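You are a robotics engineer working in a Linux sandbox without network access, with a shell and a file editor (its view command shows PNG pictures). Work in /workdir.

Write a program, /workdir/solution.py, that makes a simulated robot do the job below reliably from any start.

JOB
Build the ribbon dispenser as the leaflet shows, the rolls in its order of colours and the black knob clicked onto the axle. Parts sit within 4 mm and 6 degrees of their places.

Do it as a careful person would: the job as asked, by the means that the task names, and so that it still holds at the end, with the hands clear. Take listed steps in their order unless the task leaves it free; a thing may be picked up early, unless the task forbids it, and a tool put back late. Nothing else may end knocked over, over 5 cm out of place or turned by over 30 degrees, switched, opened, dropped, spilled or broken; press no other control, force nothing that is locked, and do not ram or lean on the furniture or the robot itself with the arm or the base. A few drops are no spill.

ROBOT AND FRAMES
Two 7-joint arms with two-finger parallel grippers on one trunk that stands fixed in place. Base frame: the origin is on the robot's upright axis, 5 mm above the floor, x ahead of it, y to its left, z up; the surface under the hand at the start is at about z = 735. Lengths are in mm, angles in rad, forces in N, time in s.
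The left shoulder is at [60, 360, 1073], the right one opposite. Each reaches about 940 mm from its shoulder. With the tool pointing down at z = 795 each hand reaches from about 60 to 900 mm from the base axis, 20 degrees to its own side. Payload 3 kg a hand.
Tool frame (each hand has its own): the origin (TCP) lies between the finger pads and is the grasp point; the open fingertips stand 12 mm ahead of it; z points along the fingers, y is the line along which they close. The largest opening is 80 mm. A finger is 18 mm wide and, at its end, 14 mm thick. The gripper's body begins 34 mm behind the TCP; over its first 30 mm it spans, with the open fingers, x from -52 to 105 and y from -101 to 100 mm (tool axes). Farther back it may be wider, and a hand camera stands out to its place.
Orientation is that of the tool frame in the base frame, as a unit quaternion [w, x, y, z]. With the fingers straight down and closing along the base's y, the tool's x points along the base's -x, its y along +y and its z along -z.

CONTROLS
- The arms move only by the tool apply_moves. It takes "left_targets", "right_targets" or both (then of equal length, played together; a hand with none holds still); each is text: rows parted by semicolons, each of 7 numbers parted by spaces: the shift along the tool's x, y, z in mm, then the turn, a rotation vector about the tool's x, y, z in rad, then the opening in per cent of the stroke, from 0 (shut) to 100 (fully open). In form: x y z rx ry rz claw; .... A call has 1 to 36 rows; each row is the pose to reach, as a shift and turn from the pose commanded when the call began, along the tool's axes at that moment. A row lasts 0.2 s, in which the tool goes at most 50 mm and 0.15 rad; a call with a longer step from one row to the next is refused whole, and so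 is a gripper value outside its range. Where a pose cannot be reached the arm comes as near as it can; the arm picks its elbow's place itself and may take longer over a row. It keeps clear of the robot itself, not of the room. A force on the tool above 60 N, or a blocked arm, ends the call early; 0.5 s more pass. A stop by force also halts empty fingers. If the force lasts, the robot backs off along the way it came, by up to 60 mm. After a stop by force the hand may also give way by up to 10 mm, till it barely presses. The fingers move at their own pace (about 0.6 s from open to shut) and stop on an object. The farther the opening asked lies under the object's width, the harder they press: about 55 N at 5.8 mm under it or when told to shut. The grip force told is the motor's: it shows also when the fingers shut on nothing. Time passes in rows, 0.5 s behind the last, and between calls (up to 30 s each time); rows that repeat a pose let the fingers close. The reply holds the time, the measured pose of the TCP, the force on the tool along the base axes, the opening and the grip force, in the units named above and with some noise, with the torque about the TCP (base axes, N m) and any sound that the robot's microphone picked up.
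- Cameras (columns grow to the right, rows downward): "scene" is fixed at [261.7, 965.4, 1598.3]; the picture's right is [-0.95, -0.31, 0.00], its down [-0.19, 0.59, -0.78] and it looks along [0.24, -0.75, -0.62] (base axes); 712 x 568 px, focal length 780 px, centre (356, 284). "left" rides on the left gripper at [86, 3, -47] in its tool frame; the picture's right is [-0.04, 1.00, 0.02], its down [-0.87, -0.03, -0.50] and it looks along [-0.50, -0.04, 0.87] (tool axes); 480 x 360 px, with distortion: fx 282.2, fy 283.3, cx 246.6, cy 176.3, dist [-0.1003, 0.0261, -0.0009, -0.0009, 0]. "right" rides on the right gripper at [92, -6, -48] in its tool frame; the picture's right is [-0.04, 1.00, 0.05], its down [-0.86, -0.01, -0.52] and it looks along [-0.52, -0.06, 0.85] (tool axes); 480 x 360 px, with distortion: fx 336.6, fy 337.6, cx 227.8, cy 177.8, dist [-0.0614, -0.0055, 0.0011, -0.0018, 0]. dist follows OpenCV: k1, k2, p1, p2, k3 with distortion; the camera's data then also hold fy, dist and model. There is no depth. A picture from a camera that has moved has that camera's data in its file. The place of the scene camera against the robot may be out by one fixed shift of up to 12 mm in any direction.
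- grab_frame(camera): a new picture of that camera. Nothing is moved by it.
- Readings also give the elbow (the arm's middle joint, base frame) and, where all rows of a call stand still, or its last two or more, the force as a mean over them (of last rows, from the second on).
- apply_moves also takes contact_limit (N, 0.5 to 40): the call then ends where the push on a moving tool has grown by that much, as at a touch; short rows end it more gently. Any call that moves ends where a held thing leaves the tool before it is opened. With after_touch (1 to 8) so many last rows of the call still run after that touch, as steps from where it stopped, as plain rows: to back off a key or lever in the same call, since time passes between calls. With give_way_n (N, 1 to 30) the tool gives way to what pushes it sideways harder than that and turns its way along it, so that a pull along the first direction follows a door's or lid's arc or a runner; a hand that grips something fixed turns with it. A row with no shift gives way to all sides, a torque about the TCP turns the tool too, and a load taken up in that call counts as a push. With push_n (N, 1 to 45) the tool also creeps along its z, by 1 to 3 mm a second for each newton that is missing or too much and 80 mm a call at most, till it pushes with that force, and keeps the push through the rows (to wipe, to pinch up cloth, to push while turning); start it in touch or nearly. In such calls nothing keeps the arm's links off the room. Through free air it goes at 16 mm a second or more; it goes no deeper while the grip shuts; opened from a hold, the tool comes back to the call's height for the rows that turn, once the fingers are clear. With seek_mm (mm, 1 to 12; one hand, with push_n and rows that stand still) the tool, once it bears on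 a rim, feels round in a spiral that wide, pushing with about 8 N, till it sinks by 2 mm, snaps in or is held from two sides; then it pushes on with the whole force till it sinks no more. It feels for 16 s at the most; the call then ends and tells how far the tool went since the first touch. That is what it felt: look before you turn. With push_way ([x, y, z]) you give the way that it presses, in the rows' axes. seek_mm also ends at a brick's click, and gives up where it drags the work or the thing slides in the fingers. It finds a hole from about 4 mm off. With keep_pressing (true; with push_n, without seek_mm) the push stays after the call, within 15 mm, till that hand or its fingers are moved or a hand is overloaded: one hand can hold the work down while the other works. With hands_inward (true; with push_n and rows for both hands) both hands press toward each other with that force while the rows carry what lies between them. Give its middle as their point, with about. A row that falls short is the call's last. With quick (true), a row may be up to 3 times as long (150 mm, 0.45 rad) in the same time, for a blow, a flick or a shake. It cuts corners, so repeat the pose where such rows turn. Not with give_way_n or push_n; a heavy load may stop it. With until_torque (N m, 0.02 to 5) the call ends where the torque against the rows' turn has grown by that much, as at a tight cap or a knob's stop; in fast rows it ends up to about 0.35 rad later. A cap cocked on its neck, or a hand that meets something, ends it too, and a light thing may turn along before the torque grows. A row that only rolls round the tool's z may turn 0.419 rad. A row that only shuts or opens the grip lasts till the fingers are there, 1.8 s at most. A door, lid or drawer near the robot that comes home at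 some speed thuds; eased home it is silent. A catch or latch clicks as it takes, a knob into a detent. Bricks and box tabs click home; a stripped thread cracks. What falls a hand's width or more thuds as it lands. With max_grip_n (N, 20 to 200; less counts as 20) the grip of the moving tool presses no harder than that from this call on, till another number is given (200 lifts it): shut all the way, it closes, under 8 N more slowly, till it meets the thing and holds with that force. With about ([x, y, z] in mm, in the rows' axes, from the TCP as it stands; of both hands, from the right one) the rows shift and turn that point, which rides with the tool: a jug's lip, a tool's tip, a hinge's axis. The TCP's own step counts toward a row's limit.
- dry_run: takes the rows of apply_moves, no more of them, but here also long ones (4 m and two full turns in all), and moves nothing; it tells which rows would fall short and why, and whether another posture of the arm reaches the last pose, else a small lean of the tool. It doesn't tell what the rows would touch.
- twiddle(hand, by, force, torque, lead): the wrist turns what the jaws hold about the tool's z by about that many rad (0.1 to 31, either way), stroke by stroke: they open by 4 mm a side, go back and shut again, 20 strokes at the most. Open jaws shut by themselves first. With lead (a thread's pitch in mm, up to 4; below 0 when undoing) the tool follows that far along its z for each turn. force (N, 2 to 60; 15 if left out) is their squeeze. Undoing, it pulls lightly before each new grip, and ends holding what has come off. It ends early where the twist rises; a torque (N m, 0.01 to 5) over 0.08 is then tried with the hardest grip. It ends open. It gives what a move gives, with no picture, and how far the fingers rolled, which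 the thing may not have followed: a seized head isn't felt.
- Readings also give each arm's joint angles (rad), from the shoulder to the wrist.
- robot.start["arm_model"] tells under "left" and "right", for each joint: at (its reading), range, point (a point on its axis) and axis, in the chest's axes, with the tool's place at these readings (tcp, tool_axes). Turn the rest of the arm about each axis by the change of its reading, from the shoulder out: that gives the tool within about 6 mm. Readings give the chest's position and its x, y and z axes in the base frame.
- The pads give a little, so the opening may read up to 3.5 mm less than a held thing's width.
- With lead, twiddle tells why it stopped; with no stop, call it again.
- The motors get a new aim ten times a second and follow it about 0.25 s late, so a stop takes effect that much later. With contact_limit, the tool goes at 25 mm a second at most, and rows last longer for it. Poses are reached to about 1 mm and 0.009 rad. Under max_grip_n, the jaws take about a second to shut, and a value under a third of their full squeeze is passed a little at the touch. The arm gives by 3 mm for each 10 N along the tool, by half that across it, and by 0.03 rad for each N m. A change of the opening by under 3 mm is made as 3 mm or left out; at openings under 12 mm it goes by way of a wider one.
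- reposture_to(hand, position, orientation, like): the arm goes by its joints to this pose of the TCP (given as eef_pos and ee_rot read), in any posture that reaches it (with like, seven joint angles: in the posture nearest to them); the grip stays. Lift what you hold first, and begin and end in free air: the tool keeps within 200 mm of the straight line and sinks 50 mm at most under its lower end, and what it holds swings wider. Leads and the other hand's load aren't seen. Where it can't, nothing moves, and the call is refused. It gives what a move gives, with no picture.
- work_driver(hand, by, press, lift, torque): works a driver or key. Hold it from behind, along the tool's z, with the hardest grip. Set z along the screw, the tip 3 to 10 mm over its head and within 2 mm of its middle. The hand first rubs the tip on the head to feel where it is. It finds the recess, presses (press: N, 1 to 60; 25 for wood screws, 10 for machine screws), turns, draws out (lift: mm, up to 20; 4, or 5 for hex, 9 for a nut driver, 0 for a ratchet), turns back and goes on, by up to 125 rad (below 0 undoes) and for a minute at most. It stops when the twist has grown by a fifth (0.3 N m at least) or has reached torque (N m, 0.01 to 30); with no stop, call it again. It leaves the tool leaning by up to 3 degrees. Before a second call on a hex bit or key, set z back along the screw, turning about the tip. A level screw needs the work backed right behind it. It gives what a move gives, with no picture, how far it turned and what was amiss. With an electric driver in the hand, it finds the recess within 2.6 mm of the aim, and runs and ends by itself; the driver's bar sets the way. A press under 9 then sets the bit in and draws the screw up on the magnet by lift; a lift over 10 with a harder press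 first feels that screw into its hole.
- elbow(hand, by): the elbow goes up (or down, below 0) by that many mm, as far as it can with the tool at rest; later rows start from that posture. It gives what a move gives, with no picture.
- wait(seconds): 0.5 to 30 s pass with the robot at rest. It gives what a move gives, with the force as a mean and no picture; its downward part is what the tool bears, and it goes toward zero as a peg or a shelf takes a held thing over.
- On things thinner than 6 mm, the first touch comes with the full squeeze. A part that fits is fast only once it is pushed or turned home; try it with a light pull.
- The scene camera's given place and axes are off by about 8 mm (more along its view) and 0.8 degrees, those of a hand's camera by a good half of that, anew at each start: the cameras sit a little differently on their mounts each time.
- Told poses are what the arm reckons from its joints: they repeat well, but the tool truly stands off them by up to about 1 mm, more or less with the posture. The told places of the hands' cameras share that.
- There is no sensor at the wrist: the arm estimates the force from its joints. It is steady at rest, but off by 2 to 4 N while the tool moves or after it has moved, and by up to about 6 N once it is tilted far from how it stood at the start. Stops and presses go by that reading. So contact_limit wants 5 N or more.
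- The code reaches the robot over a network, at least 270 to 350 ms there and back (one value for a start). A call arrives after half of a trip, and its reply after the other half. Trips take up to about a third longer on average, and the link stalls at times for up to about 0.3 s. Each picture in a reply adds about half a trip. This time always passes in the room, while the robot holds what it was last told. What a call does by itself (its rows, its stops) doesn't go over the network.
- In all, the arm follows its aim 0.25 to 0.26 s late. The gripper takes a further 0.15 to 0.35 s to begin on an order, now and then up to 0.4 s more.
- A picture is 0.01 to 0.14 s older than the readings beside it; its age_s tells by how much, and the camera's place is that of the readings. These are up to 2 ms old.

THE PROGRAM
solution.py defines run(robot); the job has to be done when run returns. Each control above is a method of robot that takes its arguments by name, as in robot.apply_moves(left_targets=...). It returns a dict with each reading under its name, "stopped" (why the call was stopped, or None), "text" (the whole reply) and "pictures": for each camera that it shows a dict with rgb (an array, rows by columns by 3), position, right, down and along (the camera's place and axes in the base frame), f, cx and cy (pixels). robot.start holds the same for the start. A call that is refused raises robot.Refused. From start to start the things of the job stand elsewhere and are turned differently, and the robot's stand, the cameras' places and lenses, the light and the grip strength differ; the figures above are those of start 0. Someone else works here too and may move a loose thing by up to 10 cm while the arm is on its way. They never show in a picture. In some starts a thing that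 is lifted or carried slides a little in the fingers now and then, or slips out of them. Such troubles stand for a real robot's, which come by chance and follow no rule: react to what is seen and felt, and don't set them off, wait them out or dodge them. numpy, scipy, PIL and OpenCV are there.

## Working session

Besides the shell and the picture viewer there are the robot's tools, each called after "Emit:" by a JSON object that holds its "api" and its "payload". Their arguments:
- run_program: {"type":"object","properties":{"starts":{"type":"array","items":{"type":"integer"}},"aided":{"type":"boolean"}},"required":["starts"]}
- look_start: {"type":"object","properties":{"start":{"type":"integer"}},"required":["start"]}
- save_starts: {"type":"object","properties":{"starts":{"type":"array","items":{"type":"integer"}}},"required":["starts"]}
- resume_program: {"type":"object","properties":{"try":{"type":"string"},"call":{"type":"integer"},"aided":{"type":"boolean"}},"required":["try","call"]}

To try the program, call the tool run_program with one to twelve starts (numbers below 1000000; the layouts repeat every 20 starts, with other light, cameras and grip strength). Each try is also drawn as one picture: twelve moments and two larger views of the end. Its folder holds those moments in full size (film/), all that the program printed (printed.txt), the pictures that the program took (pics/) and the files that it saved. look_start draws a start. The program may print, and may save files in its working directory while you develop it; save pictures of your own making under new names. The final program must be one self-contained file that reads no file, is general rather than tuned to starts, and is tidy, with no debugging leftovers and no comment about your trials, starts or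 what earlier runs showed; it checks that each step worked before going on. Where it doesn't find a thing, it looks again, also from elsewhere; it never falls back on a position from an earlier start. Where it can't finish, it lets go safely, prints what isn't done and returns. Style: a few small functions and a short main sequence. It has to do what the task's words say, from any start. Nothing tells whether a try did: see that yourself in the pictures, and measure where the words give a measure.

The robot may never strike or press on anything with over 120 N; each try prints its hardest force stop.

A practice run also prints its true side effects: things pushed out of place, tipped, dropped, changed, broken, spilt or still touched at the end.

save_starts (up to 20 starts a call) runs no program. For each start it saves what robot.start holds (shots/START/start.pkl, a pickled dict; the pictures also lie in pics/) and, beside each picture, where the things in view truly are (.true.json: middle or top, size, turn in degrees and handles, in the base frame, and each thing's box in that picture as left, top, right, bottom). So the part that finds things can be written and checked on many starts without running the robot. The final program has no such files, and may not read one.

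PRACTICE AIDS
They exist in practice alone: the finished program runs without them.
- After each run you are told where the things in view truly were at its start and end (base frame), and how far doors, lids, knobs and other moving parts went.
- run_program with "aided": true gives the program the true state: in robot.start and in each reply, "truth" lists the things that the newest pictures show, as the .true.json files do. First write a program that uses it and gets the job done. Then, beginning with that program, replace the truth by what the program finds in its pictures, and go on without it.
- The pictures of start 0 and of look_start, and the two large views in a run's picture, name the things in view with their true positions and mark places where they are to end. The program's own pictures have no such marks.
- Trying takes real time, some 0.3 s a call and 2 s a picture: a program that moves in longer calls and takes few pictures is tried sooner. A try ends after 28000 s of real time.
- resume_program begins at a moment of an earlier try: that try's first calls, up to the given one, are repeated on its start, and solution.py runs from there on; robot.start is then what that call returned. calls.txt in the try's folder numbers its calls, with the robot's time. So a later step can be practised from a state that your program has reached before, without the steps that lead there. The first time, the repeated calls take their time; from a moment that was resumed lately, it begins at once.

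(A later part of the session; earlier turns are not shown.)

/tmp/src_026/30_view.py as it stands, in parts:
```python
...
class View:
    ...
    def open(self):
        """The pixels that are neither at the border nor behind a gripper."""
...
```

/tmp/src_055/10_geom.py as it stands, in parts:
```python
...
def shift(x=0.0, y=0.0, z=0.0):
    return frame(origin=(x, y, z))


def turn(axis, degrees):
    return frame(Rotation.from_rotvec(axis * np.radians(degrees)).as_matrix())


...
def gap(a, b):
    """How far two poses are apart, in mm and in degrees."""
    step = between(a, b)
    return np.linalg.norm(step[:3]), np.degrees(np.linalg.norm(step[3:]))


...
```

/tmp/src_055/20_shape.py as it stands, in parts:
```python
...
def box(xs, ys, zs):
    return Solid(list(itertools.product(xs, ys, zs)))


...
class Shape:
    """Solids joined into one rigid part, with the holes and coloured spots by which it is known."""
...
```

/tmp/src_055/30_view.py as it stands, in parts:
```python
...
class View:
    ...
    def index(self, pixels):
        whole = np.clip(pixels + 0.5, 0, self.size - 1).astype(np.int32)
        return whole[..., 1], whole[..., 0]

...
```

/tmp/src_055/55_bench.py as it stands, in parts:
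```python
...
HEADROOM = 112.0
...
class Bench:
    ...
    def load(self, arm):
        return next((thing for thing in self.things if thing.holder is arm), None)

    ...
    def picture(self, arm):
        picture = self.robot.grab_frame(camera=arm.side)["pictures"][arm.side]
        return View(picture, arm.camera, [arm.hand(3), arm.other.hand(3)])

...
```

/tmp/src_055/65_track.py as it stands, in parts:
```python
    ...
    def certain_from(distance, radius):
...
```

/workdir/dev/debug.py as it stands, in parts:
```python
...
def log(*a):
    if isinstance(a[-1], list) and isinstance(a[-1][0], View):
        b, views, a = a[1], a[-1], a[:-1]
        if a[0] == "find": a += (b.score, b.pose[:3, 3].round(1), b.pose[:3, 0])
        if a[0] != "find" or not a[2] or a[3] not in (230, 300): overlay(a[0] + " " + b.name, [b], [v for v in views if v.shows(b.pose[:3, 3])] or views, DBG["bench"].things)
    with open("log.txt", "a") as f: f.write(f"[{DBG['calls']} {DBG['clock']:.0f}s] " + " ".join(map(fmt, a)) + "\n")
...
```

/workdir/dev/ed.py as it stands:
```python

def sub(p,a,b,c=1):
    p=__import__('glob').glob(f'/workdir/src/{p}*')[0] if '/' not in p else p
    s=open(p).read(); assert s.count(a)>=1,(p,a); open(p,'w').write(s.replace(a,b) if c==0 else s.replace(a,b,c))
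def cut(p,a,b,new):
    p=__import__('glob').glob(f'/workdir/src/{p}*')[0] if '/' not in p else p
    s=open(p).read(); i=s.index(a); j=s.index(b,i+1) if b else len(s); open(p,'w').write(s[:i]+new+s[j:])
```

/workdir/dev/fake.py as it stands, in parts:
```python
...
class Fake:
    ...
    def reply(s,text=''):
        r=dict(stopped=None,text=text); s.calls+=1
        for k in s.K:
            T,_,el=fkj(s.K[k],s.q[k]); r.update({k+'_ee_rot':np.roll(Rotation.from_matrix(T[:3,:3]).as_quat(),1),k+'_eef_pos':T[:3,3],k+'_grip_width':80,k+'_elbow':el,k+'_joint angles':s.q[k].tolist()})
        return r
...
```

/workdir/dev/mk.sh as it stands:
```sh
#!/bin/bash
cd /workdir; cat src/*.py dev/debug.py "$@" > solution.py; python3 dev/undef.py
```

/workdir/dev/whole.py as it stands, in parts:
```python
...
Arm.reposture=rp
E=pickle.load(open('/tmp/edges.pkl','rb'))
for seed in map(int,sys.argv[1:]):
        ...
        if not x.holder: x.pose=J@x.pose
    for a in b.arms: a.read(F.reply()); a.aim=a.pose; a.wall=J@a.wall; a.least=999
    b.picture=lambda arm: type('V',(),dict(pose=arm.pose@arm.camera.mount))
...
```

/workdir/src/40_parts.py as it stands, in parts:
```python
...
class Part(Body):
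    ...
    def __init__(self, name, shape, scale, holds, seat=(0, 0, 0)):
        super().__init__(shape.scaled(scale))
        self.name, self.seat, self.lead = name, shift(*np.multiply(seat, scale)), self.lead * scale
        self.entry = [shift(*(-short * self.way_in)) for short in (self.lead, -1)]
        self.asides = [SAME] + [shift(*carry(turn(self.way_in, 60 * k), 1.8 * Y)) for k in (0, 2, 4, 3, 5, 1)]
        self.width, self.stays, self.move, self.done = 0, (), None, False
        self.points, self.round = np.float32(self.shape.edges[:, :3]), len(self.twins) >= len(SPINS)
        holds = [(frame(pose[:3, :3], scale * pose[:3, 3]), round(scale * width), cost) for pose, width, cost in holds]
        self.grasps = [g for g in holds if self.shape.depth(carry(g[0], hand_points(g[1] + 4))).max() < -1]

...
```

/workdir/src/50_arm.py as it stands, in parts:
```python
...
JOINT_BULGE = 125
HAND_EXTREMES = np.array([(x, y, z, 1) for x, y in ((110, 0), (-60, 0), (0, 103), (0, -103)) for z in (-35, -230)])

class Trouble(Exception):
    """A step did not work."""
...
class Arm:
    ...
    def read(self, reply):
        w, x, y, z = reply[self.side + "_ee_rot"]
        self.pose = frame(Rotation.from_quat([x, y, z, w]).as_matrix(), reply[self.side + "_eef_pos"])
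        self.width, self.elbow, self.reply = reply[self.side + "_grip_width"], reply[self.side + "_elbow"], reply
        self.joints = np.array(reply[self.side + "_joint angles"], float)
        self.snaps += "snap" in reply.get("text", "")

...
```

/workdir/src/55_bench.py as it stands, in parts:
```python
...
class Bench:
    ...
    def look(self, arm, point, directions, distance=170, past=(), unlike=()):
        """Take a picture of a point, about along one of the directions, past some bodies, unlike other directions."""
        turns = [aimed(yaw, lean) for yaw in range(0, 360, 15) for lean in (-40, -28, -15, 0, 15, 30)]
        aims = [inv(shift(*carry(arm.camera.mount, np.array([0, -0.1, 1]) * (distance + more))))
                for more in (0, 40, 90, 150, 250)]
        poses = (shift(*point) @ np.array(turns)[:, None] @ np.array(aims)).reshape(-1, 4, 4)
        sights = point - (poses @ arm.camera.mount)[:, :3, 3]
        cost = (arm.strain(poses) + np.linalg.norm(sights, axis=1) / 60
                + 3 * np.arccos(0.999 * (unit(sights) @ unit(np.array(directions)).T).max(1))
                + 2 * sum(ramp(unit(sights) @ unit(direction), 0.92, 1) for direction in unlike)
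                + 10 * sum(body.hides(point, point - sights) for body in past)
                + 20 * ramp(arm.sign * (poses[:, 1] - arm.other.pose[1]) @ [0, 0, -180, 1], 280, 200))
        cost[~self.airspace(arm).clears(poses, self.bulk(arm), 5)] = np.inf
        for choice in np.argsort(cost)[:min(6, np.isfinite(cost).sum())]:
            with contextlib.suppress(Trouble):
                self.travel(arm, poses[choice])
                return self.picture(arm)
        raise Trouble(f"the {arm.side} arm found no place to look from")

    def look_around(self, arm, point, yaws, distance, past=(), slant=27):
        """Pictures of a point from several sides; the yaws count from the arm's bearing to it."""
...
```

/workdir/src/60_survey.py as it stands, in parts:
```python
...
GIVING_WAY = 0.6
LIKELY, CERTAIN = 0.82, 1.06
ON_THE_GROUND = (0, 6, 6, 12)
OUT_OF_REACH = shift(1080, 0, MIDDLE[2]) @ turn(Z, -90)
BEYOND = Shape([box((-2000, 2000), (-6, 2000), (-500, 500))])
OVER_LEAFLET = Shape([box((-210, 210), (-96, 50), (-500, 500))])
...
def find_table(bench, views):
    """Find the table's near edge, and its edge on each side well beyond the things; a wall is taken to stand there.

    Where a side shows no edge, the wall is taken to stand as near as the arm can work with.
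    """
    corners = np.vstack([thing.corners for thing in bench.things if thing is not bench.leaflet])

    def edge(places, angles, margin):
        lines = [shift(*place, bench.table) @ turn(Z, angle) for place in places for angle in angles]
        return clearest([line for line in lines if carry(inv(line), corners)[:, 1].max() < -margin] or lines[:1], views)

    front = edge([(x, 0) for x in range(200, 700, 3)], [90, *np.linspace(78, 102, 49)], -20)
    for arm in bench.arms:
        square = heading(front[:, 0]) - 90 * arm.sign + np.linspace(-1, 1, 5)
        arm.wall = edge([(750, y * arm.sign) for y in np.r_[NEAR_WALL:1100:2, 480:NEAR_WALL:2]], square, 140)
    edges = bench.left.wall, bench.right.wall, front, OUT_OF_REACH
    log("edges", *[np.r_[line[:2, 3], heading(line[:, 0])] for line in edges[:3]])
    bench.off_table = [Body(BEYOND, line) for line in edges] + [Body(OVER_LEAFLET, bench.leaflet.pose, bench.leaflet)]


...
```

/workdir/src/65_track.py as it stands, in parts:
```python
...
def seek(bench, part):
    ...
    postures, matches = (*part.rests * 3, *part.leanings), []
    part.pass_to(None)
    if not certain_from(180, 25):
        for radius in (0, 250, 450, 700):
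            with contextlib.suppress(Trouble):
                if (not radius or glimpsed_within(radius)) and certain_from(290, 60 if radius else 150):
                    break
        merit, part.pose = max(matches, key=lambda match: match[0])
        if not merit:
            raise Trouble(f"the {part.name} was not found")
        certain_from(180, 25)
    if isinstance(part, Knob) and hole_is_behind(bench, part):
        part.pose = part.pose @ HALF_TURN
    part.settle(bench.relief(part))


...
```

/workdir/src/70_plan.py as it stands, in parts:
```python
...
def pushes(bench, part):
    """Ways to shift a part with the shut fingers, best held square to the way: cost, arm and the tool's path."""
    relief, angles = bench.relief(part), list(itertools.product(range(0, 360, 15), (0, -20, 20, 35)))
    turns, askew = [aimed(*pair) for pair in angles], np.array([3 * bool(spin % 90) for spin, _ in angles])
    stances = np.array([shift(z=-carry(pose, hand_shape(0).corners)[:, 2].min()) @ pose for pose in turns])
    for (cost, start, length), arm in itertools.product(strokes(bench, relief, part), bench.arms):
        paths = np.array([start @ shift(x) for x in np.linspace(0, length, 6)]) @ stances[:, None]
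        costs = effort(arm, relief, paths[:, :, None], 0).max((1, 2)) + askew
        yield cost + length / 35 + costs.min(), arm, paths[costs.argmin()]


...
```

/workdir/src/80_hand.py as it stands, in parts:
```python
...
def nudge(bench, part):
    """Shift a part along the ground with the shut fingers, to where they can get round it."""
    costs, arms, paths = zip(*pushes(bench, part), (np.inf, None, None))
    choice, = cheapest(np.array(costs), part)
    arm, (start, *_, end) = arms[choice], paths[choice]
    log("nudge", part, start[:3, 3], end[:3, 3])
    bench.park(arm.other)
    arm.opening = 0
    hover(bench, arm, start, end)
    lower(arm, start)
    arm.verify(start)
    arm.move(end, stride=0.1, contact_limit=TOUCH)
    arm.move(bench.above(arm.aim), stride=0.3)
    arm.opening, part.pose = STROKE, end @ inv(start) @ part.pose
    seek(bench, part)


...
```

```bash
cd /workdir && python3 - <<'E'
exec(open('/workdir/dev/ed.py').read())
sub('55','''                return self.picture(arm)
        raise Trouble(f"the {arm.side} arm found no place''','''                return self.picture(arm)
            if arm.reply["stopped"]:
                break
        raise Trouble(f"the {arm.side} arm found no place''')
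sub('50','''HAND_EXTREMES = np.array([(x, y, z, 1) for x, y in ((110, 0), (-60, 0), (0, 103), (0, -103)) for z in (-35, -230)])''',
'''HAND_EXTREMES = np.array([(x, y * side, z, 1) for x, y in ((110, 22), (-56, 20), (22, 103), (-22, 103))
                          for side in BOTH for z in (-35, -230)])''')
sub('60','BEYOND = Shape([box((-2000, 2000), (-6, 2000), (-500, 500))])','BEYOND = Shape([box((-2000, 2000), (-6, 2000), (-2000, 2000))])')
sub('60','front, OUT_OF_REACH\n','front, OUT_OF_REACH, shift(z=bench.table + HEADROOM) @ turn(X, 90)\n')
sub('60','LIKELY, CERTAIN = 0.82, 1.06','LIKELY, CREDIBLE, CERTAIN = 0.82, 0.98, 1.06')
sub('65','''        if not merit:
            raise Trouble(f"the {part.name} was not found")
        certain_from(180, 25)
''','''        if merit:
            certain_from(180, 25)
        if not merit or max(merit, part.support + part.score) < CREDIBLE:
            part.pose = matches[0][1]
            raise Trouble(f"the {part.name} was not found")
''')
sub('40','self.width, self.stays, self.move, self.done = 0, (), None, False','self.width, self.stays, self.nudges, self.move, self.done = 0, (), [], None, False')
sub('70','''    """Ways to shift a part with the shut fingers, best held square to the way: cost, arm and the tool's path."""''',
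'''    """Ways to shift a part with the shut fingers, best untried and held square to the way: cost, arm and path."""''')
sub('70','''        yield cost + length / 35 + costs.min(), arm, paths[costs.argmin()]
''','''        path = paths[costs.argmin()]
        repeats = sum(gap(path[1], earlier[1])[0] < 10 for earlier in part.nudges)
        yield cost + length / 35 + costs.min() + 500 * repeats, arm, path
''')
sub('80','''    log("nudge", part, start[:3, 3], end[:3, 3])
''','''    log("nudge", part, start[:3, 3], end[:3, 3])
    part.nudges.append(paths[choice])
''')
s=open('/workdir/dev/whole.py').read()
if 'W0.pkl' not in s:
    s=s.replace("E=pickle.load(open('/tmp/edges.pkl','rb'))","E=pickle.load(open('/tmp/edges.pkl','rb')); W={**pickle.load(open('/tmp/W0.pkl','rb')),**pickle.load(open('/tmp/W1.pkl','rb'))}")
    s=s.replace("a.wall=J@a.wall;","a.wall=J@W[k][b.arms.index(a)];")
    open('/workdir/dev/whole.py','w').write(s)
E
dev/mk.sh; cat /tmp/sum.py; (timeout 560 python3 dev/whole.py $(seq 0 9) $(seq 30 39) > /tmp/wa.txt 2>&1 & timeout 560 python3 dev/whole.py $(seq 10 19) $(seq 20 29) > /tmp/wb.txt 2>&1; wait); cut -c1-150 /tmp/wa.txt /tmp/wb.txt
```

```text
2251 lines
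import re,sys
L=[l for f in ('/tmp/o0.txt','/tmp/o1.txt') for l in open(f)]; print(len(L))
rooms=[]
for l in L:
    m=re.match(r'(\d+) (.*?) (\d+) \d+s \[(\d+), (\d+)\] tucks (\d+) (\d+) (\[.*?\]) (\[.*\]) (.*)',l)
    if not m: print(l[:200].rstrip()); continue
    rooms.append(min(int(m[4]),int(m[5]))); t=m[10].strip()
    if int(m[1])%20==2: t=t.replace('no way was found to take the rail.','',1)
    if m[2]!='built' or t or m[8]!='[]' or rooms[-1]<160 or m[7]!='0': print(m[1],int(m[1])%20,m[2],rooms[-1],m[7],m[8],t[:250])
print(sorted(rooms)[:10])
0 built 310 24s [383, 185] tucks 0 0 [] [('right', [1.6, 0.8, -1.9, 2.1, 0.7, 1.5, -0.5])] 
1 built 313 23s [338, 358] tucks 0 0 [] [('right', [1.8, 0.5, -1.9, 2.1, 0.5, 1.3, -0.3])] 
2 built 345 30s [467, 190] tucks 1 0 [] []  no way was found to take the rail.
3 built 317 22s [384, 213] tucks 0 0 [] [] 
4 built 316 23s [413, 285] tucks 0 0 [] [] 
5 built 346 24s [434, 191] tucks 1 0 [] [('left', [-1.9, 0.3, 2.0, 2.1, -0.3, 1.3, 0.3])] 
6 built 307 22s [403, 228] tucks 0 0 [] [('left', [-1.9, 0.3, 2.1, 2.1, -0.3, 1.3, 0.3])] 
7 built 306 19s [363, 245] tucks 0 0 [] [] 
8 built 328 22s [397, 193] tucks 1 0 [] [('left', [-1.8, 0.4, 2.0, 2.1, -0.3, 1.3, 0.3])] 
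9 built 308 20s [432, 252] tucks 0 0 [] [] 
30 built 314 21s [444, 215] tucks 0 0 [] [] 
31 built 303 20s [328, 292] tucks 0 0 [] [] 
32 built 350 22s [406, 169] tucks 10 0 [] [('left', [-1.9, 0.3, 2.1, 2.1, -0.3, 1.3, 0.3])] 
33 built 308 20s [446, 197] tucks 0 0 [] [] 
34 built 300 21s [336, 250] tucks 0 0 [] [('right', [-1.8, 0.4, 2.0, 2.1, -0.3, 1.3, 0.3])] 
35 built 296 22s [376, 246] tucks 0 0 [] [] 
36 built 302 23s [380, 352] tucks 0 0 [] [('right', [1.8, 0.6, -1.9, 2.1, 0.5, 1.4, -0.4])] 
37 built 298 22s [395, 223] tucks 0 0 [] [('right', [1.8, 0.5, -1.9, 2.1, 0.5, 1.3, -0.3])] 
38 built 297 21s [360, 276] tucks 0 0 [] [] 
39 built 375 22s [529, 176] tucks 4 0 [] [] 
10 built 311 21s [452, 215] tucks 0 0 [] [] 
11 built 303 21s [337, 283] tucks 0 0 [] [] 
12 built 331 22s [489, 182] tucks 2 0 [] [] 
13 built 311 20s [435, 221] tucks 0 0 [] [] 
14 built 301 20s [324, 266] tucks 0 0 [] [('right', [-1.1, -0.3, 1.1, 2.1, 0.3, 1.3, -0.2])] 
15 built 300 21s [392, 223] tucks 0 0 [] [] 
16 built 300 23s [378, 330] tucks 0 0 [] [] 
17 built 302 23s [348, 230] tucks 0 0 [] [] 
18 built 294 21s [343, 264] tucks 0 0 [] [] 
19 built 371 22s [525, 186] tucks 3 0 [] [] 
20 built 309 23s [380, 236] tucks 1 0 [] [('right', [1.6, 0.9, -1.9, 2.1, 0.8, 1.5, -0.6])] 
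21 built 315 23s [356, 265] tucks 0 0 [] [('right', [1.8, 0.5, -1.9, 2.1, 0.4, 1.3, -0.3])] 
22 built 334 32s [416, 175] tucks 0 0 [] []  no way was found to take the rail.
23 built 326 23s [433, 221] tucks 0 0 [] [] 
24 built 317 23s [305, 287] tucks 0 0 [] [] 
25 built 345 25s [411, 175] tucks 3 0 [] [('left', [-1.9, 0.4, 2.0, 2.1, -0.3, 1.3, 0.3])] 
26 built 302 21s [384, 242] tucks 0 0 ['r(358,47,948 y30 l-40 d318 r-100)'] [('left', [-1.9, 0.3, 2.1, 2.1, -0.3, 1.3, 0.3])] 
27 built 307 19s [364, 239] tucks 0 0 [] [] 
28 built 349 21s [474, 177] tucks 1 0 [] [('left', [-1.9, 0.3, 2.0, 2.1, -0.3, 1.3, 0.3])] 
29 built 308 20s [475, 237] tucks 0 0 [] [] 
```

```bash
cd /workdir && cat src/20_shape.py src/25_kit.py | head -250; dev/final.sh; python3 -m pyflakes solution.py 2>&1 | head; grep -n "log(\|checkpoint\|open(\|truth" solution.py
```

```text
# ---------------------------------------------------------------- shapes

EDGE_STEP = 2.0
WOOD, PLAIN, BLACK, STEEL, RIBBON = range(5)
END, SIDE = (1, 0), (0, 1)


class Solid:
    """A convex piece: its corners, its face planes, and rows for points along its edges.

    An edge row holds a point, the edge's direction, the normals of the two faces that meet
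    there, a radius and a material. With a radius it stands for the side line of a cylinder.
    """

    def __init__(self, corners, edges=None, material=WOOD):
        self.corners = np.array(corners, float)
        hull = ConvexHull(self.corners)
        self.planes = np.unique(hull.equations.round(4), axis=0)
        edges = np.reshape(list(self.creases(hull)) if edges is None else edges, (-1, 13))
        self.edges = np.c_[edges, np.full(len(edges), material)]

    def creases(self, hull):
        normals = hull.equations[:, :3]
        for i, neighbours in enumerate(hull.neighbors):
            for j in neighbours:
                if i < j and normals[i] @ normals[j] < 0.85:
                    a, b = self.corners[np.intersect1d(hull.simplices[i], hull.simplices[j])]
                    for point in spaced(a, b):
                        yield np.r_[point, unit(b - a), normals[i], normals[j], 0]


def spaced(a, b, most=200):
    return np.linspace(a, b, min(round(np.linalg.norm(b - a) / EDGE_STEP), most) + 1)[1:-1]


def box(xs, ys, zs):
    return Solid(list(itertools.product(xs, ys, zs)))


def rim(centre, radius, facing, faces=(END, SIDE)):
    """Edge rows of a circle; the normals of its two faces are given along the axis and outward."""
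    across = np.roll(facing, 1)
    rows = []
    for angle in np.linspace(0, 2 * np.pi, int(np.clip(3 * radius, 16, 48)), endpoint=False):
        out = np.cos(angle) * across + np.sin(angle) * np.cross(facing, across)
        normals = unit(np.array(faces) @ [facing, out])
        rows.append(np.r_[centre + radius * out, np.cross(facing, out), normals.ravel(), 0])
    return rows


def cylinder(axis, start, end, radius, tapers=((0, 0), (0, 0)), material=WOOD):
    """A cylinder on one of the axes; each taper is a length and the radius that it takes off."""
    corners, edges, full = [], [], []
    for at, way, (length, less) in zip((start, end), (-1, 1), tapers):
        full.append(axis * (at - way * length))
        slope = (less, length) if less and material != WOOD else SIDE
        shoulder = rim(full[-1], radius, axis * way, (slope, SIDE))
        edges += rim(axis * at, radius - less, axis * way, (END, slope)) + shoulder * (slope != SIDE)
        corners += shoulder
    sides = [np.r_[point, axis, axis, -axis, side * radius] for side in (-1, 1) for point in spaced(*full, 18)]
    return Solid([row[:3] for row in corners + edges], edges + sides, material)


def bore(centre, axis, half_length, radius):
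    return [row for way in (-1, 1) for row in rim(centre + way * half_length * axis, radius, way * axis, (END, END))]


def spots(xs, ys, zs, normal, material):
    """Rows for points on a surface: where, which way it faces, and what it should look like."""
    return [np.r_[point, normal, material] for point in itertools.product(xs, ys, zs)]


class Shape:
    """Solids joined into one rigid part, with the holes and coloured spots by which it is known."""

    def __init__(self, solids, holes=(), patches=()):
        self.planes = [solid.planes for solid in solids]
        self.corners = np.vstack([solid.corners for solid in solids])
        self.breaks = np.cumsum([len(solid.corners) for solid in solids])
        self.spots = np.reshape(patches, (-1, 7))
        edges = np.vstack([solid.edges for solid in solids])
        point, one, other = edges[:, :3], 0.2 * edges[:, 6:9], 0.2 * edges[:, 9:12]
        joined = np.any([self.depth(point + a - 0.5 * b) > 0 for a, b in ((one, other), (other, one))], axis=0)
        self.edges = np.vstack([edges[~joined | (edges[:, 12] != 0)], *[np.r_[row, WOOD] for row in holes]])
        self.clarity = 1 - 0.35 * np.mean(np.isin(self.edges[:, 13], (STEEL, PLAIN)))

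    def scaled(self, factor):
        new = copy.copy(self)
        new.planes = [planes * [1, 1, 1, factor] for planes in self.planes]
        new.corners, new.edges, new.spots = self.corners * factor, self.edges.copy(), self.spots.copy()
        new.edges[:, [0, 1, 2, 12]] *= factor
        new.spots[:, :3] *= factor
        return new

    def samples(self, count):
        return np.float32(self.edges[np.linspace(0, len(self.edges) - 1, count).astype(int)])

    def depth(self, points):
        """How deep points lie inside the shape; below 0 outside."""
        return np.max([-(points @ planes[:, :3].T + planes[:, 3]).max(-1) for planes in self.planes], axis=0)

    def hides(self, eye, points):
        """Which points the shape hides from an eye."""
        hidden = np.zeros(len(points), bool)
        for planes in self.planes:
            slope = (points - eye) @ planes[:, :3].T + 1e-9
            crossing = -(planes[:, :3] @ eye + planes[:, 3] + 0.2) / slope
            enter = np.where(slope < 0, crossing, 0).max(1, initial=0)
            hidden |= enter < np.where(slope > 0, crossing, 1).min(1, initial=1)
        return hidden


def outline(edges, eye):
    """Where edge rows lie as seen from an eye (or a stack of eyes), and which show; creases do in wood only."""
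    point, along, radius = edges[:, :3], edges[:, 3:6], edges[:, 12:13]
    one, other = (eye @ normal.T - (point * normal).sum(1) for normal in (edges[:, 6:9], edges[:, 9:12]))
    if radius.any():
        out = eye[..., None, :] - point - along * one[..., None]
        ratio = radius / np.sqrt(np.einsum("...i,...i", out, out)[..., None] + 1e-6)
        point = point + ratio * (out * ratio + np.cross(along, out) * np.sqrt(np.maximum(1 - ratio ** 2, 0)))
    return point, (np.maximum(one, other) >= 0) & ((edges[:, 13] == WOOD) | (one * other <= 0))


class Body:
    """A shape at a pose; with a holder (an arm or another body) it moves along with that."""

    def __init__(self, shape, pose=SAME, holder=None):
        self.shape, self.holder = shape, holder
        self.pose, self.support, self.score = pose, 0, 0

    @property
    def pose(self):
        return self.holder.pose @ self.offset if self.holder else self.offset

    @pose.setter
    def pose(self, pose):
        self.offset = inv(self.holder.pose) @ pose if self.holder else pose

    @property
    def held(self):
        return isinstance(self.holder, Arm)

    @property
    def corners(self):
        return carry(self.pose, self.shape.corners)

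    def pass_to(self, holder):
        pose, self.holder = self.pose, holder
        self.pose = pose

    def depth(self, points):
        return self.shape.depth(carry(inv(self.pose), points))

    def hides(self, eye, points):
        back = inv(self.pose)
        return self.shape.hides(carry(back, eye), carry(back, points))


# ---------------------------------------------------------------- the kit, in mm at its nominal size
# In the dispenser's frame x runs along the axle toward its head, the lettered front is at -y.

HUES = {"red": 0, "orange": 25, "yellow": 48, "green": 138, "blue": 222, "purple": 267}
PITCH, SLOT_X, AXLE_Z, FLOOR_Z, BOARD_Z, CHEEK_HEIGHT = 26.07, 85.8, 36.2, 9.0, 5.4, 72.0
SHEET = shift(y=-96, z=4.7) @ turn(X, 61.2)
BOTH = (-1, 1)
FINGERTIP = 12.0


def cradle(y, z):
    """The two sloped rails and the pointed dividers that hold a row of rolls."""
    half = 3 * PITCH
    slope = ((8.6, 0), (21.4, 13.4), (29.9, 13.4), (29.9, 0))
    blade = ((-1.95, 0), (1.95, 0), (-1.95, 17), (1.95, 17), (0, 20.8))
    rails = [Solid([(e * (half + 1.9), y + side * a, z + b) for e in BOTH for a, b in slope]) for side in BOTH]
    return rails + [Solid([(x + a, y + e * 17.1, z + b) for e in BOTH for a, b in blade])
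                    for x in np.linspace(-half, half, 7)]


def base_shape():
    solids = [box((-110, 110), (-56, 40), (0, FLOOR_Z))] + cradle(0, FLOOR_Z)
    for e in BOTH:
        solids.append(box((e * 91.3, e * 99.4), (-35.8, 35.8), (FLOOR_Z, 21.1)))
        solids += [box((e * 80.5, e * 91.3), (side * 28.6, side * 35.8), (FLOOR_Z, 21.1)) for side in BOTH]
    return Shape(solids, (), spots((-100, -35, 35, 100), (-48, 30), [9], Z, WOOD)
                 + spots((-70, 0, 70), (-68, 54), [9], Z, PLAIN) + spots((-124, 124), (-30, 15), [9], Z, PLAIN))


def board_shape(fittings):
    lips = [box((-120, 120), (e * 136, e * 140.2), (BOARD_Z, 9.1)) for e in BOTH]
    top = spots((-105, 105), (-120, 0, 120), [BOARD_Z], Z, WOOD)
    return Shape([box((-120, 120), (-140.2, 140.2), (0, BOARD_Z))] + lips + fittings, (),
                 top + spots((-140, 140), (-100, 100), [0], Z, PLAIN))


def roll_board_shape():
    return board_shape(cradle(60.2, BOARD_Z) + cradle(-55, BOARD_Z))


def parts_board_shape():
    fittings = []
    for e in BOTH:
        for x in (-49.8, 30.2):
            fittings += [box((x + e * 5.5, x + e * 14), (49, 121.5), (BOARD_Z, 17.5)),
                         box((x - 5.5, x + 5.5), (85.2 + e * 28.6, 85.2 + e * 36.2), (BOARD_Z, 17.5))]
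        for ys, top in (((-115.5, -75.5), 13.7), ((-36, -4), 14.5), ((-31, -24.7), 19.6), ((-15.3, -9), 19.6)):
            fittings.append(box((e * 56, e * 64), ys, (BOARD_Z, top)))
    return board_shape(fittings)


def leaflet_shape():
    sheet = Solid(carry(SHEET, box((-210, 210), (0, 297), (-2, 0)).corners))
    prints = [(-148, 192, WOOD), (125, 53, WOOD), (180, 53, WOOD), (152, 72, WOOD), (45, 55, WOOD), (-164, 64, BLACK),
              (50, 25, PLAIN), (150, 25, PLAIN), (-150, 235, PLAIN), (50, 128, PLAIN), (150, 285, PLAIN)]
    return Shape([sheet], (), [np.r_[carry(SHEET, (u, v, 0)), SHEET[:3, 2], look] for u, v, look in prints])


def cheek_shape():
    solids = [box((-4.9, 4.9), (-27.9, 27.9), (-36, 36)), cylinder(Z, 36, 47, 3, ((0, 0), (2.5, 1.3)))]
    faces = [row for e in BOTH for row in spots([e * 5], (-20, 20), (-15, 28), e * X, WOOD)]
    return Shape(solids, bore((AXLE_Z - FLOOR_Z - 36) * Z, X, 4.9, 4.75), faces + spots([0], (-20, 20), [36], Z, WOOD))


def roll_shape(colour):
    ring = [carry(turn(X, angle), Z) for angle in range(0, 360, 45)]
    ribbon = [np.r_[24 * out + 4 * e * X, out, RIBBON + colour] for out in ring for e in BOTH]
    faces = [np.r_[16 * out + 10 * e * X, e * X, RIBBON + colour] for out in ring[::2] for e in BOTH]
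    flanges = [cylinder(X, x - 0.8, x + 0.8, 25, material=PLAIN) for x in (-9.1, 9.1)]
    return Shape([cylinder(X, -9, 9, 23.8)] + flanges, bore(0 * X, X, 10, 8.9), ribbon + faces)


def axle_shape():
    solids = [cylinder(X, -105, 90, 4, ((4, 2.2), (0, 0)), STEEL), cylinder(X, 90, 105, 11, ((0, 0), (1.5, 1.5)))]
    return Shape(solids, (), spots(np.linspace(-98, 82, 9), [0], [0], 0 * Z, STEEL)
                 + spots((95, 100), (-5, 5), [0], 0 * Z, WOOD))


def knob_shape():
    solids = [cylinder(X, -8.5, 8.5, 10.8, ((2.7, 2.7), (0, 0)), BLACK)]
    return Shape(solids, rim(8.5 * X, 4.6, X, (END, END)), spots((-3, 3), (-4, 4), (-4, 4), 0 * Z, BLACK))


def rail_shape():
    holes = [row for e in BOTH for row in bore(e * SLOT_X * X, Z, 5.9, 3.8)]
    return Shape([box((-100, 100), (-10.9, 10.9), (-5.9, 5.9))], holes,
                 spots((-95, -60, -20, 20, 60, 95), (-5, 5), [0], 0 * Z, WOOD))


@functools.lru_cache(maxsize=None)
def hand_shape(opening, margin=0):
    """The gripper in its tool frame: the fingers and, with a little to spare, body, wrist and camera."""
2129 lines
2129 solution.py
python3.13: No module named pyflakes
369:        grey = pixels[np.ptp(np.log(pixels / colour), axis=1) < limit]
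```

```bash
cd /workdir && cp -r src /tmp/src_059 && cp solution.py /tmp/final_059.py && df -h /workdir | tail -1 && free -m | head -2
```

```text
/dev/vda        252G  9.2G   73G  12% /
               total        used        free      shared  buff/cache   available
Mem:            3984         399        3409          13         448        3585
```

Emit:
{"api": "run_program", "payload": {"starts": [211,218,210,212,213]}}

```text
start 211: the program ran to its end; ended at 1686 s after 803 calls; force stops 0; side effects: none; picture: runs/059_start211/film.png
truly, at the start (base frame, mm): ribbon dispenser base middle [756.0, -157.0, 760.0], turned -147.0 degrees; ribbon roll middle [783.0, 93.0, 778.0], turned -22.0 degrees; ribbon roll middle [679.0, 177.0, 778.0], turned 166.0 degrees; ribbon roll middle [791.0, 193.0, 778.0], turned -7.0 degrees; ribbon roll middle [787.0, 143.0, 778.0], turned -7.0 degrees; ribbon roll middle [675.0, 127.0, 778.0], turned 5.0 degrees; ribbon roll middle [683.0, 227.0, 778.0], turned -96.0 degrees; wooden cheek middle [807.0, -415.0, 792.0], turned 99.0 degrees; wooden cheek middle [813.0, -468.0, 792.0], turned 88.0 degrees; steel axle middle [712.0, -438.0, 764.0], turned 178.0 degrees; wooden rail middle [606.0, -471.0, 763.0], turned 75.0 degrees; black end knob middle [832.0, -518.0, 760.0], turned 48.0 degrees; parts board middle [731.0, 161.0, 758.0], turned -95.0 degrees; parts board middle [732.0, -436.0, 755.0], turned -92.0 degrees
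truly, at the end (base frame, mm): ribbon dispenser base middle [668.0, -84.0, 760.0], turned -110.0 degrees; ribbon roll middle [697.0, -27.0, 781.0], turned -20.0 degrees; ribbon roll middle [688.0, -51.0, 781.0], turned 160.0 degrees; ribbon roll middle [679.0, -75.0, 781.0], turned -20.0 degrees; ribbon roll middle [671.0, -99.0, 781.0], turned -20.0 degrees; ribbon roll middle [662.0, -121.0, 781.0], turned -20.0 degrees; ribbon roll middle [654.0, -146.0, 781.0], turned 160.0 degrees; wooden cheek middle [704.0, -9.0, 795.0], turned 70.0 degrees; wooden cheek middle [647.0, -164.0, 795.0], turned 70.0 degrees; steel axle middle [675.0, -87.0, 780.0], turned 160.0 degrees; wooden rail middle [676.0, -86.0, 831.0], turned 70.0 degrees; black end knob middle [708.0, 5.0, 780.0], turned 160.0 degrees
Trying again, as the right arm fell short (stopped in row 6 (right hand): the held thing left the tool; the commanded pose is now the measured one).
The ribbon dispenser is built.

start 218: the program ran to its end; ended at 1426 s after 653 calls; force stops 0; side effects: none; picture: runs/059_start218/film.png
truly, at the start (base frame, mm): ribbon dispenser base middle [688.0, -116.0, 746.0], turned -15.0 degrees; ribbon roll middle [682.0, 254.0, 763.0], turned 155.0 degrees; ribbon roll middle [681.0, 151.0, 764.0], turned 146.0 degrees; ribbon roll middle [795.0, 227.0, 763.0], turned 179.0 degrees; ribbon roll middle [794.0, 124.0, 763.0], turned 140.0 degrees; ribbon roll middle [681.0, 202.0, 763.0], turned 146.0 degrees; ribbon roll middle [795.0, 175.0, 763.0], turned 174.0 degrees; wooden cheek middle [825.0, -397.0, 778.0], turned 85.0 degrees; wooden cheek middle [818.0, -476.0, 778.0], turned 85.0 degrees; steel axle middle [716.0, -441.0, 750.0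], turned 175.0 degrees; wooden rail middle [604.0, -415.0, 747.0], turned 96.0 degrees; black end knob middle [811.0, -368.0, 745.0], turned 25.0 degrees; parts board middle [735.0, 189.0, 744.0], turned -91.0 degrees; parts board middle [737.0, -440.0, 741.0], turned -95.0 degrees
truly, at the end (base frame, mm): ribbon dispenser base middle [655.0, -54.0, 746.0], turned -89.0 degrees; ribbon roll middle [662.0, 11.0, 767.0], turned -179.0 degrees; ribbon roll middle [662.0, -16.0, 767.0], turned -179.0 degrees; ribbon roll middle [663.0, -42.0, 767.0], turned 1.0 degrees; ribbon roll middle [663.0, -67.0, 767.0], turned -179.0 degrees; ribbon roll middle [663.0, -92.0, 767.0], turned 1.0 degrees; ribbon roll middle [664.0, -119.0, 767.0], turned 1.0 degrees; wooden cheek middle [661.0, 31.0, 782.0], turned 91.0 degrees; wooden cheek middle [664.0, -139.0, 782.0], turned 91.0 degrees; steel axle middle [664.0, -56.0, 766.0], turned -179.0 degrees; wooden rail middle [662.0, -54.0, 818.0], turned 91.0 degrees; black end knob middle [662.0, 45.0, 766.0], turned -179.0 degrees
The ribbon dispenser is built.

start 210: the program ran to its end; ended at 1427 s after 672 calls; force stops 0; side effects: none; picture: runs/059_start210/film.png
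truly, at the start (base frame, mm): ribbon dispenser base middle [675.0, -32.0, 749.0], turned 105.0 degrees; ribbon roll middle [796.0, 224.0, 766.0], turned 58.0 degrees; ribbon roll middle [789.0, 274.0, 766.0], turned 50.0 degrees; ribbon roll middle [675.0, 284.0, 766.0], turned 9.0 degrees; ribbon roll middle [682.0, 234.0, 766.0], turned 12.0 degrees; ribbon roll middle [803.0, 174.0, 766.0], turned -73.0 degrees; ribbon roll middle [689.0, 183.0, 766.0], turned 48.0 degrees; wooden cheek middle [757.0, -335.0, 780.0], turned 87.0 degrees; wooden cheek middle [753.0, -413.0, 780.0], turned 87.0 degrees; steel axle middle [651.0, -381.0, 752.0], turned 177.0 degrees; wooden rail middle [598.0, -473.0, 750.0], turned 86.0 degrees; black end knob middle [785.0, -290.0, 748.0], turned -9.0 degrees; parts board middle [737.0, 228.0, 747.0], turned -82.0 degrees; parts board middle [672.0, -379.0, 744.0], turned -93.0 degrees
truly, at the end (base frame, mm): ribbon dispenser base middle [626.0, -52.0, 749.0], turned -105.0 degrees; ribbon roll middle [649.0, 6.0, 770.0], turned -15.0 degrees; ribbon roll middle [643.0, -17.0, 770.0], turned 165.0 degrees; ribbon roll middle [636.0, -42.0, 770.0], turned -15.0 degrees; ribbon roll middle [630.0, -67.0, 770.0], turned 165.0 degrees; ribbon roll middle [624.0, -90.0, 770.0], turned -15.0 degrees; ribbon roll middle [617.0, -116.0, 770.0], turned -15.0 degrees; wooden cheek middle [612.0, -134.0, 784.0], turned 75.0 degrees; wooden cheek middle [655.0, 27.0, 784.0], turned 75.0 degrees; steel axle middle [634.0, -56.0, 769.0], turned 165.0 degrees; wooden rail middle [634.0, -55.0, 820.0], turned 75.0 degrees; black end knob middle [659.0, 40.0, 769.0], turned 165.0 degrees; parts board middle [672.0, -379.0, 744.0], turned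 -93.0 degrees
The ribbon dispenser is built.

start 212: the program ran to its end; ended at 1657 s after 801 calls; force stops 0; side effects: none; picture: runs/059_start212/film.png
truly, at the start (base frame, mm): ribbon dispenser base middle [572.0, -11.0, 747.0], turned 168.0 degrees; ribbon roll middle [577.0, 374.0, 764.0], turned 59.0 degrees; ribbon roll middle [557.0, 278.0, 764.0], turned -6.0 degrees; ribbon roll middle [567.0, 326.0, 764.0], turned 164.0 degrees; ribbon roll middle [668.0, 281.0, 764.0], turned -114.0 degrees; ribbon roll middle [656.0, 205.0, 762.0], turned -13.0 degrees; ribbon roll middle [678.0, 329.0, 764.0], turned -66.0 degrees; wooden cheek middle [711.0, -288.0, 778.0], turned 87.0 degrees; wooden cheek middle [707.0, -363.0, 778.0], turned 87.0 degrees; steel axle middle [608.0, -344.0, 749.0], turned -142.0 degrees; wooden rail middle [499.0, -279.0, 748.0], turned 100.0 degrees; black end knob middle [748.0, -172.0, 741.0], turned -34.0 degrees; parts board middle [615.0, 304.0, 745.0], turned -101.0 degrees; parts board middle [628.0, -330.0, 742.0], turned -93.0 degrees; leaflet middle [939.0, 67.0, 866.0], turned -100.0 degrees
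truly, at the end (base frame, mm): ribbon dispenser base middle [616.0, 3.0, 747.0], turned -90.0 degrees; ribbon roll middle [623.0, 64.0, 768.0], turned 0.0 degrees; ribbon roll middle [623.0, 39.0, 768.0], turned 0.0 degrees; ribbon roll middle [623.0, 14.0, 768.0], turned 1.0 degrees; ribbon roll middle [623.0, -10.0, 768.0], turned 1.0 degrees; ribbon roll middle [624.0, -34.0, 767.0], turned -180.0 degrees; ribbon roll middle [624.0, -59.0, 768.0], turned 0.0 degrees; wooden cheek middle [623.0, 84.0, 782.0], turned -90.0 degrees; wooden cheek middle [624.0, -77.0, 782.0], turned 90.0 degrees; steel axle middle [625.0, 2.0, 767.0], turned -180.0 degrees; wooden rail middle [624.0, 3.0, 816.0], turned 90.0 degrees; black end knob middle [624.0, 98.0, 767.0], turned 0.0 degrees; parts board middle [616.0, 304.0, 745.0], turned -101.0 degrees; parts board middle [628.0, -330.0, 742.0], turned -93.0 degrees
The ribbon dispenser is built.

start 213: the program ran to its end; ended at 1612 s after 792 calls; force stops 0; side effects: none; picture: runs/059_start213/film.png
truly, at the start (base frame, mm): ribbon dispenser base middle [774.0, -12.0, 758.0], turned -106.0 degrees; ribbon roll middle [618.0, 380.0, 774.0], turned -2.0 degrees; ribbon roll middle [715.0, 252.0, 774.0], turned 6.0 degrees; ribbon roll middle [614.0, 332.0, 774.0], turned -3.0 degrees; ribbon roll middle [610.0, 284.0, 774.0], turned -3.0 degrees; ribbon roll middle [718.0, 300.0, 774.0], turned -48.0 degrees; ribbon roll middle [722.0, 348.0, 774.0], turned 7.0 degrees; wooden cheek middle [758.0, -213.0, 788.0], turned 103.0 degrees; wooden cheek middle [775.0, -284.0, 788.0], turned 103.0 degrees; steel axle middle [667.0, -296.0, 756.0], turned 156.0 degrees; wooden rail middle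 [553.0, -248.0, 759.0], turned 114.0 degrees; black end knob middle [774.0, -396.0, 752.0], turned -82.0 degrees; parts board middle [664.0, 316.0, 756.0], turned -94.0 degrees; parts board middle [692.0, -276.0, 753.0], turned -77.0 degrees; folded blue t-shirt middle [597.0, 750.0, 775.0], turned -84.0 degrees
truly, at the end (base frame, mm): ribbon dispenser base middle [625.0, 4.0, 758.0], turned -90.0 degrees; ribbon roll middle [633.0, 63.0, 778.0], turned 0.0 degrees; ribbon roll middle [633.0, 39.0, 778.0], turned 0.0 degrees; ribbon roll middle [633.0, 16.0, 778.0], turned -180.0 degrees; ribbon roll middle [633.0, -9.0, 778.0], turned -180.0 degrees; ribbon roll middle [633.0, -32.0, 778.0], turned 0.0 degrees; ribbon roll middle [633.0, -57.0, 778.0], turned 0.0 degrees; wooden cheek middle [633.0, -75.0, 791.0], turned 90.0 degrees; wooden cheek middle [632.0, 83.0, 792.0], turned 90.0 degrees; steel axle middle [632.0, 3.0, 777.0], turned -180.0 degrees; wooden rail middle [633.0, 5.0, 825.0], turned 90.0 degrees; black end knob middle [631.0, 97.0, 777.0], turned 0.0 degrees; parts board middle [666.0, 317.0, 756.0], turned -94.0 degrees
Trying again, as the left arm fell short (stopped in row 12 (left hand): the held thing left the tool; the commanded pose is now the measured one).
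The ribbon dispenser is built.
```

```bash
cd /workdir && cat dev/sheet.py | head -20 && python3 dev/sheet.py /tmp/s.png runs/059_start* ; for d in runs/059_start*; do grep -c -i snap $d/calls.txt; done
```

```text
import sys,glob,json,cv2,numpy as np
rows=[]
for d in sys.argv[2:]:
    fs=sorted(f for f in glob.glob(d+'/pics/*.png') if 'scene' not in f)
    js=[json.load(open(f[:-4]+'.json')) for f in fs]
    leaf=[f for f,j in zip(fs[20:45],js[20:45]) if j['along'][0]>0.75 and j['along'][2]>-0.62 and j['position'][0]>560]
    def up(f):
        im=cv2.imread(f); j=json.load(open(f[:-4]+'.json'))
        return im[::-1,::-1].copy() if j['down'][2]>0 else im
    ims=[cv2.resize(up(leaf[-1])[60:300,110:430],(480,360),interpolation=cv2.INTER_CUBIC),up(fs[-2]),up(fs[-1])]
    row=np.hstack(ims); cv2.putText(row,d.split('start')[-1],(5,25),0,0.9,(0,0,255),2); rows.append(row)
cv2.imwrite(sys.argv[1],np.vstack(rows))
0
0
0
0
0Traceback (most recent call last):
  File "/workdir/dev/sheet.py", line 10, in <module>
    ims=[cv2.resize(up(leaf[-1])[60:300,110:430],(480,360),interpolation=cv2.INTER_CUBIC),up(fs[-2]),up(fs[-1])]
                       ~~~~^^^^
IndexError: list index out of range
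```

View /tmp/s.png

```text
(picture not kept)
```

```bash
cd /workdir && ls runs/059_start211 runs/059_start211/film | tr '\n' ' '; cat > dev/sheet.py <<'E'
import sys,glob,json,cv2,numpy as np
rows=[]
for d in sys.argv[2:]:
    fs=sorted((f for f in glob.glob(d+'/pics/*.png') if 'scene' not in f),key=lambda f:int(f.split('/')[-1].split('_')[0]))
    js=[json.load(open(f[:-4]+'.json')) for f in fs]
    leaf=max(zip(fs[26:45],js[26:45]),key=lambda fj:fj[1]['along'][0]*(fj[1]['position'][0]>600))[0]
    def up(f):
        im=cv2.imread(f); j=json.load(open(f[:-4]+'.json'))
        return im[::-1,::-1].copy() if j['down'][2]>0 else im
    ims=[cv2.resize(up(leaf)[60:330,90:450],(480,360),interpolation=cv2.INTER_CUBIC),up(fs[-2]),up(fs[-1])]
    row=np.hstack(ims); cv2.putText(row,d.split('start')[-1],(5,25),0,0.9,(0,0,255),2); rows.append(cv2.resize(row,None,fx=.8,fy=.8,interpolation=cv2.INTER_AREA))
cv2.imwrite(sys.argv[1],np.vstack(rows))
E
python3 dev/sheet.py /tmp/s.png runs/059_start*
```

```text
runs/059_start211: calls.txt film film.png pics printed.txt solution.py  runs/059_start211/film: 00_0s.png 01_35s.png 02_97s.png 03_161s.png 04_251s.png 05_424s.png 06_587s.png 07_900s.png 08_1051s.png 09_1227s.png 10_1514s.png 11_1686s.png 
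```

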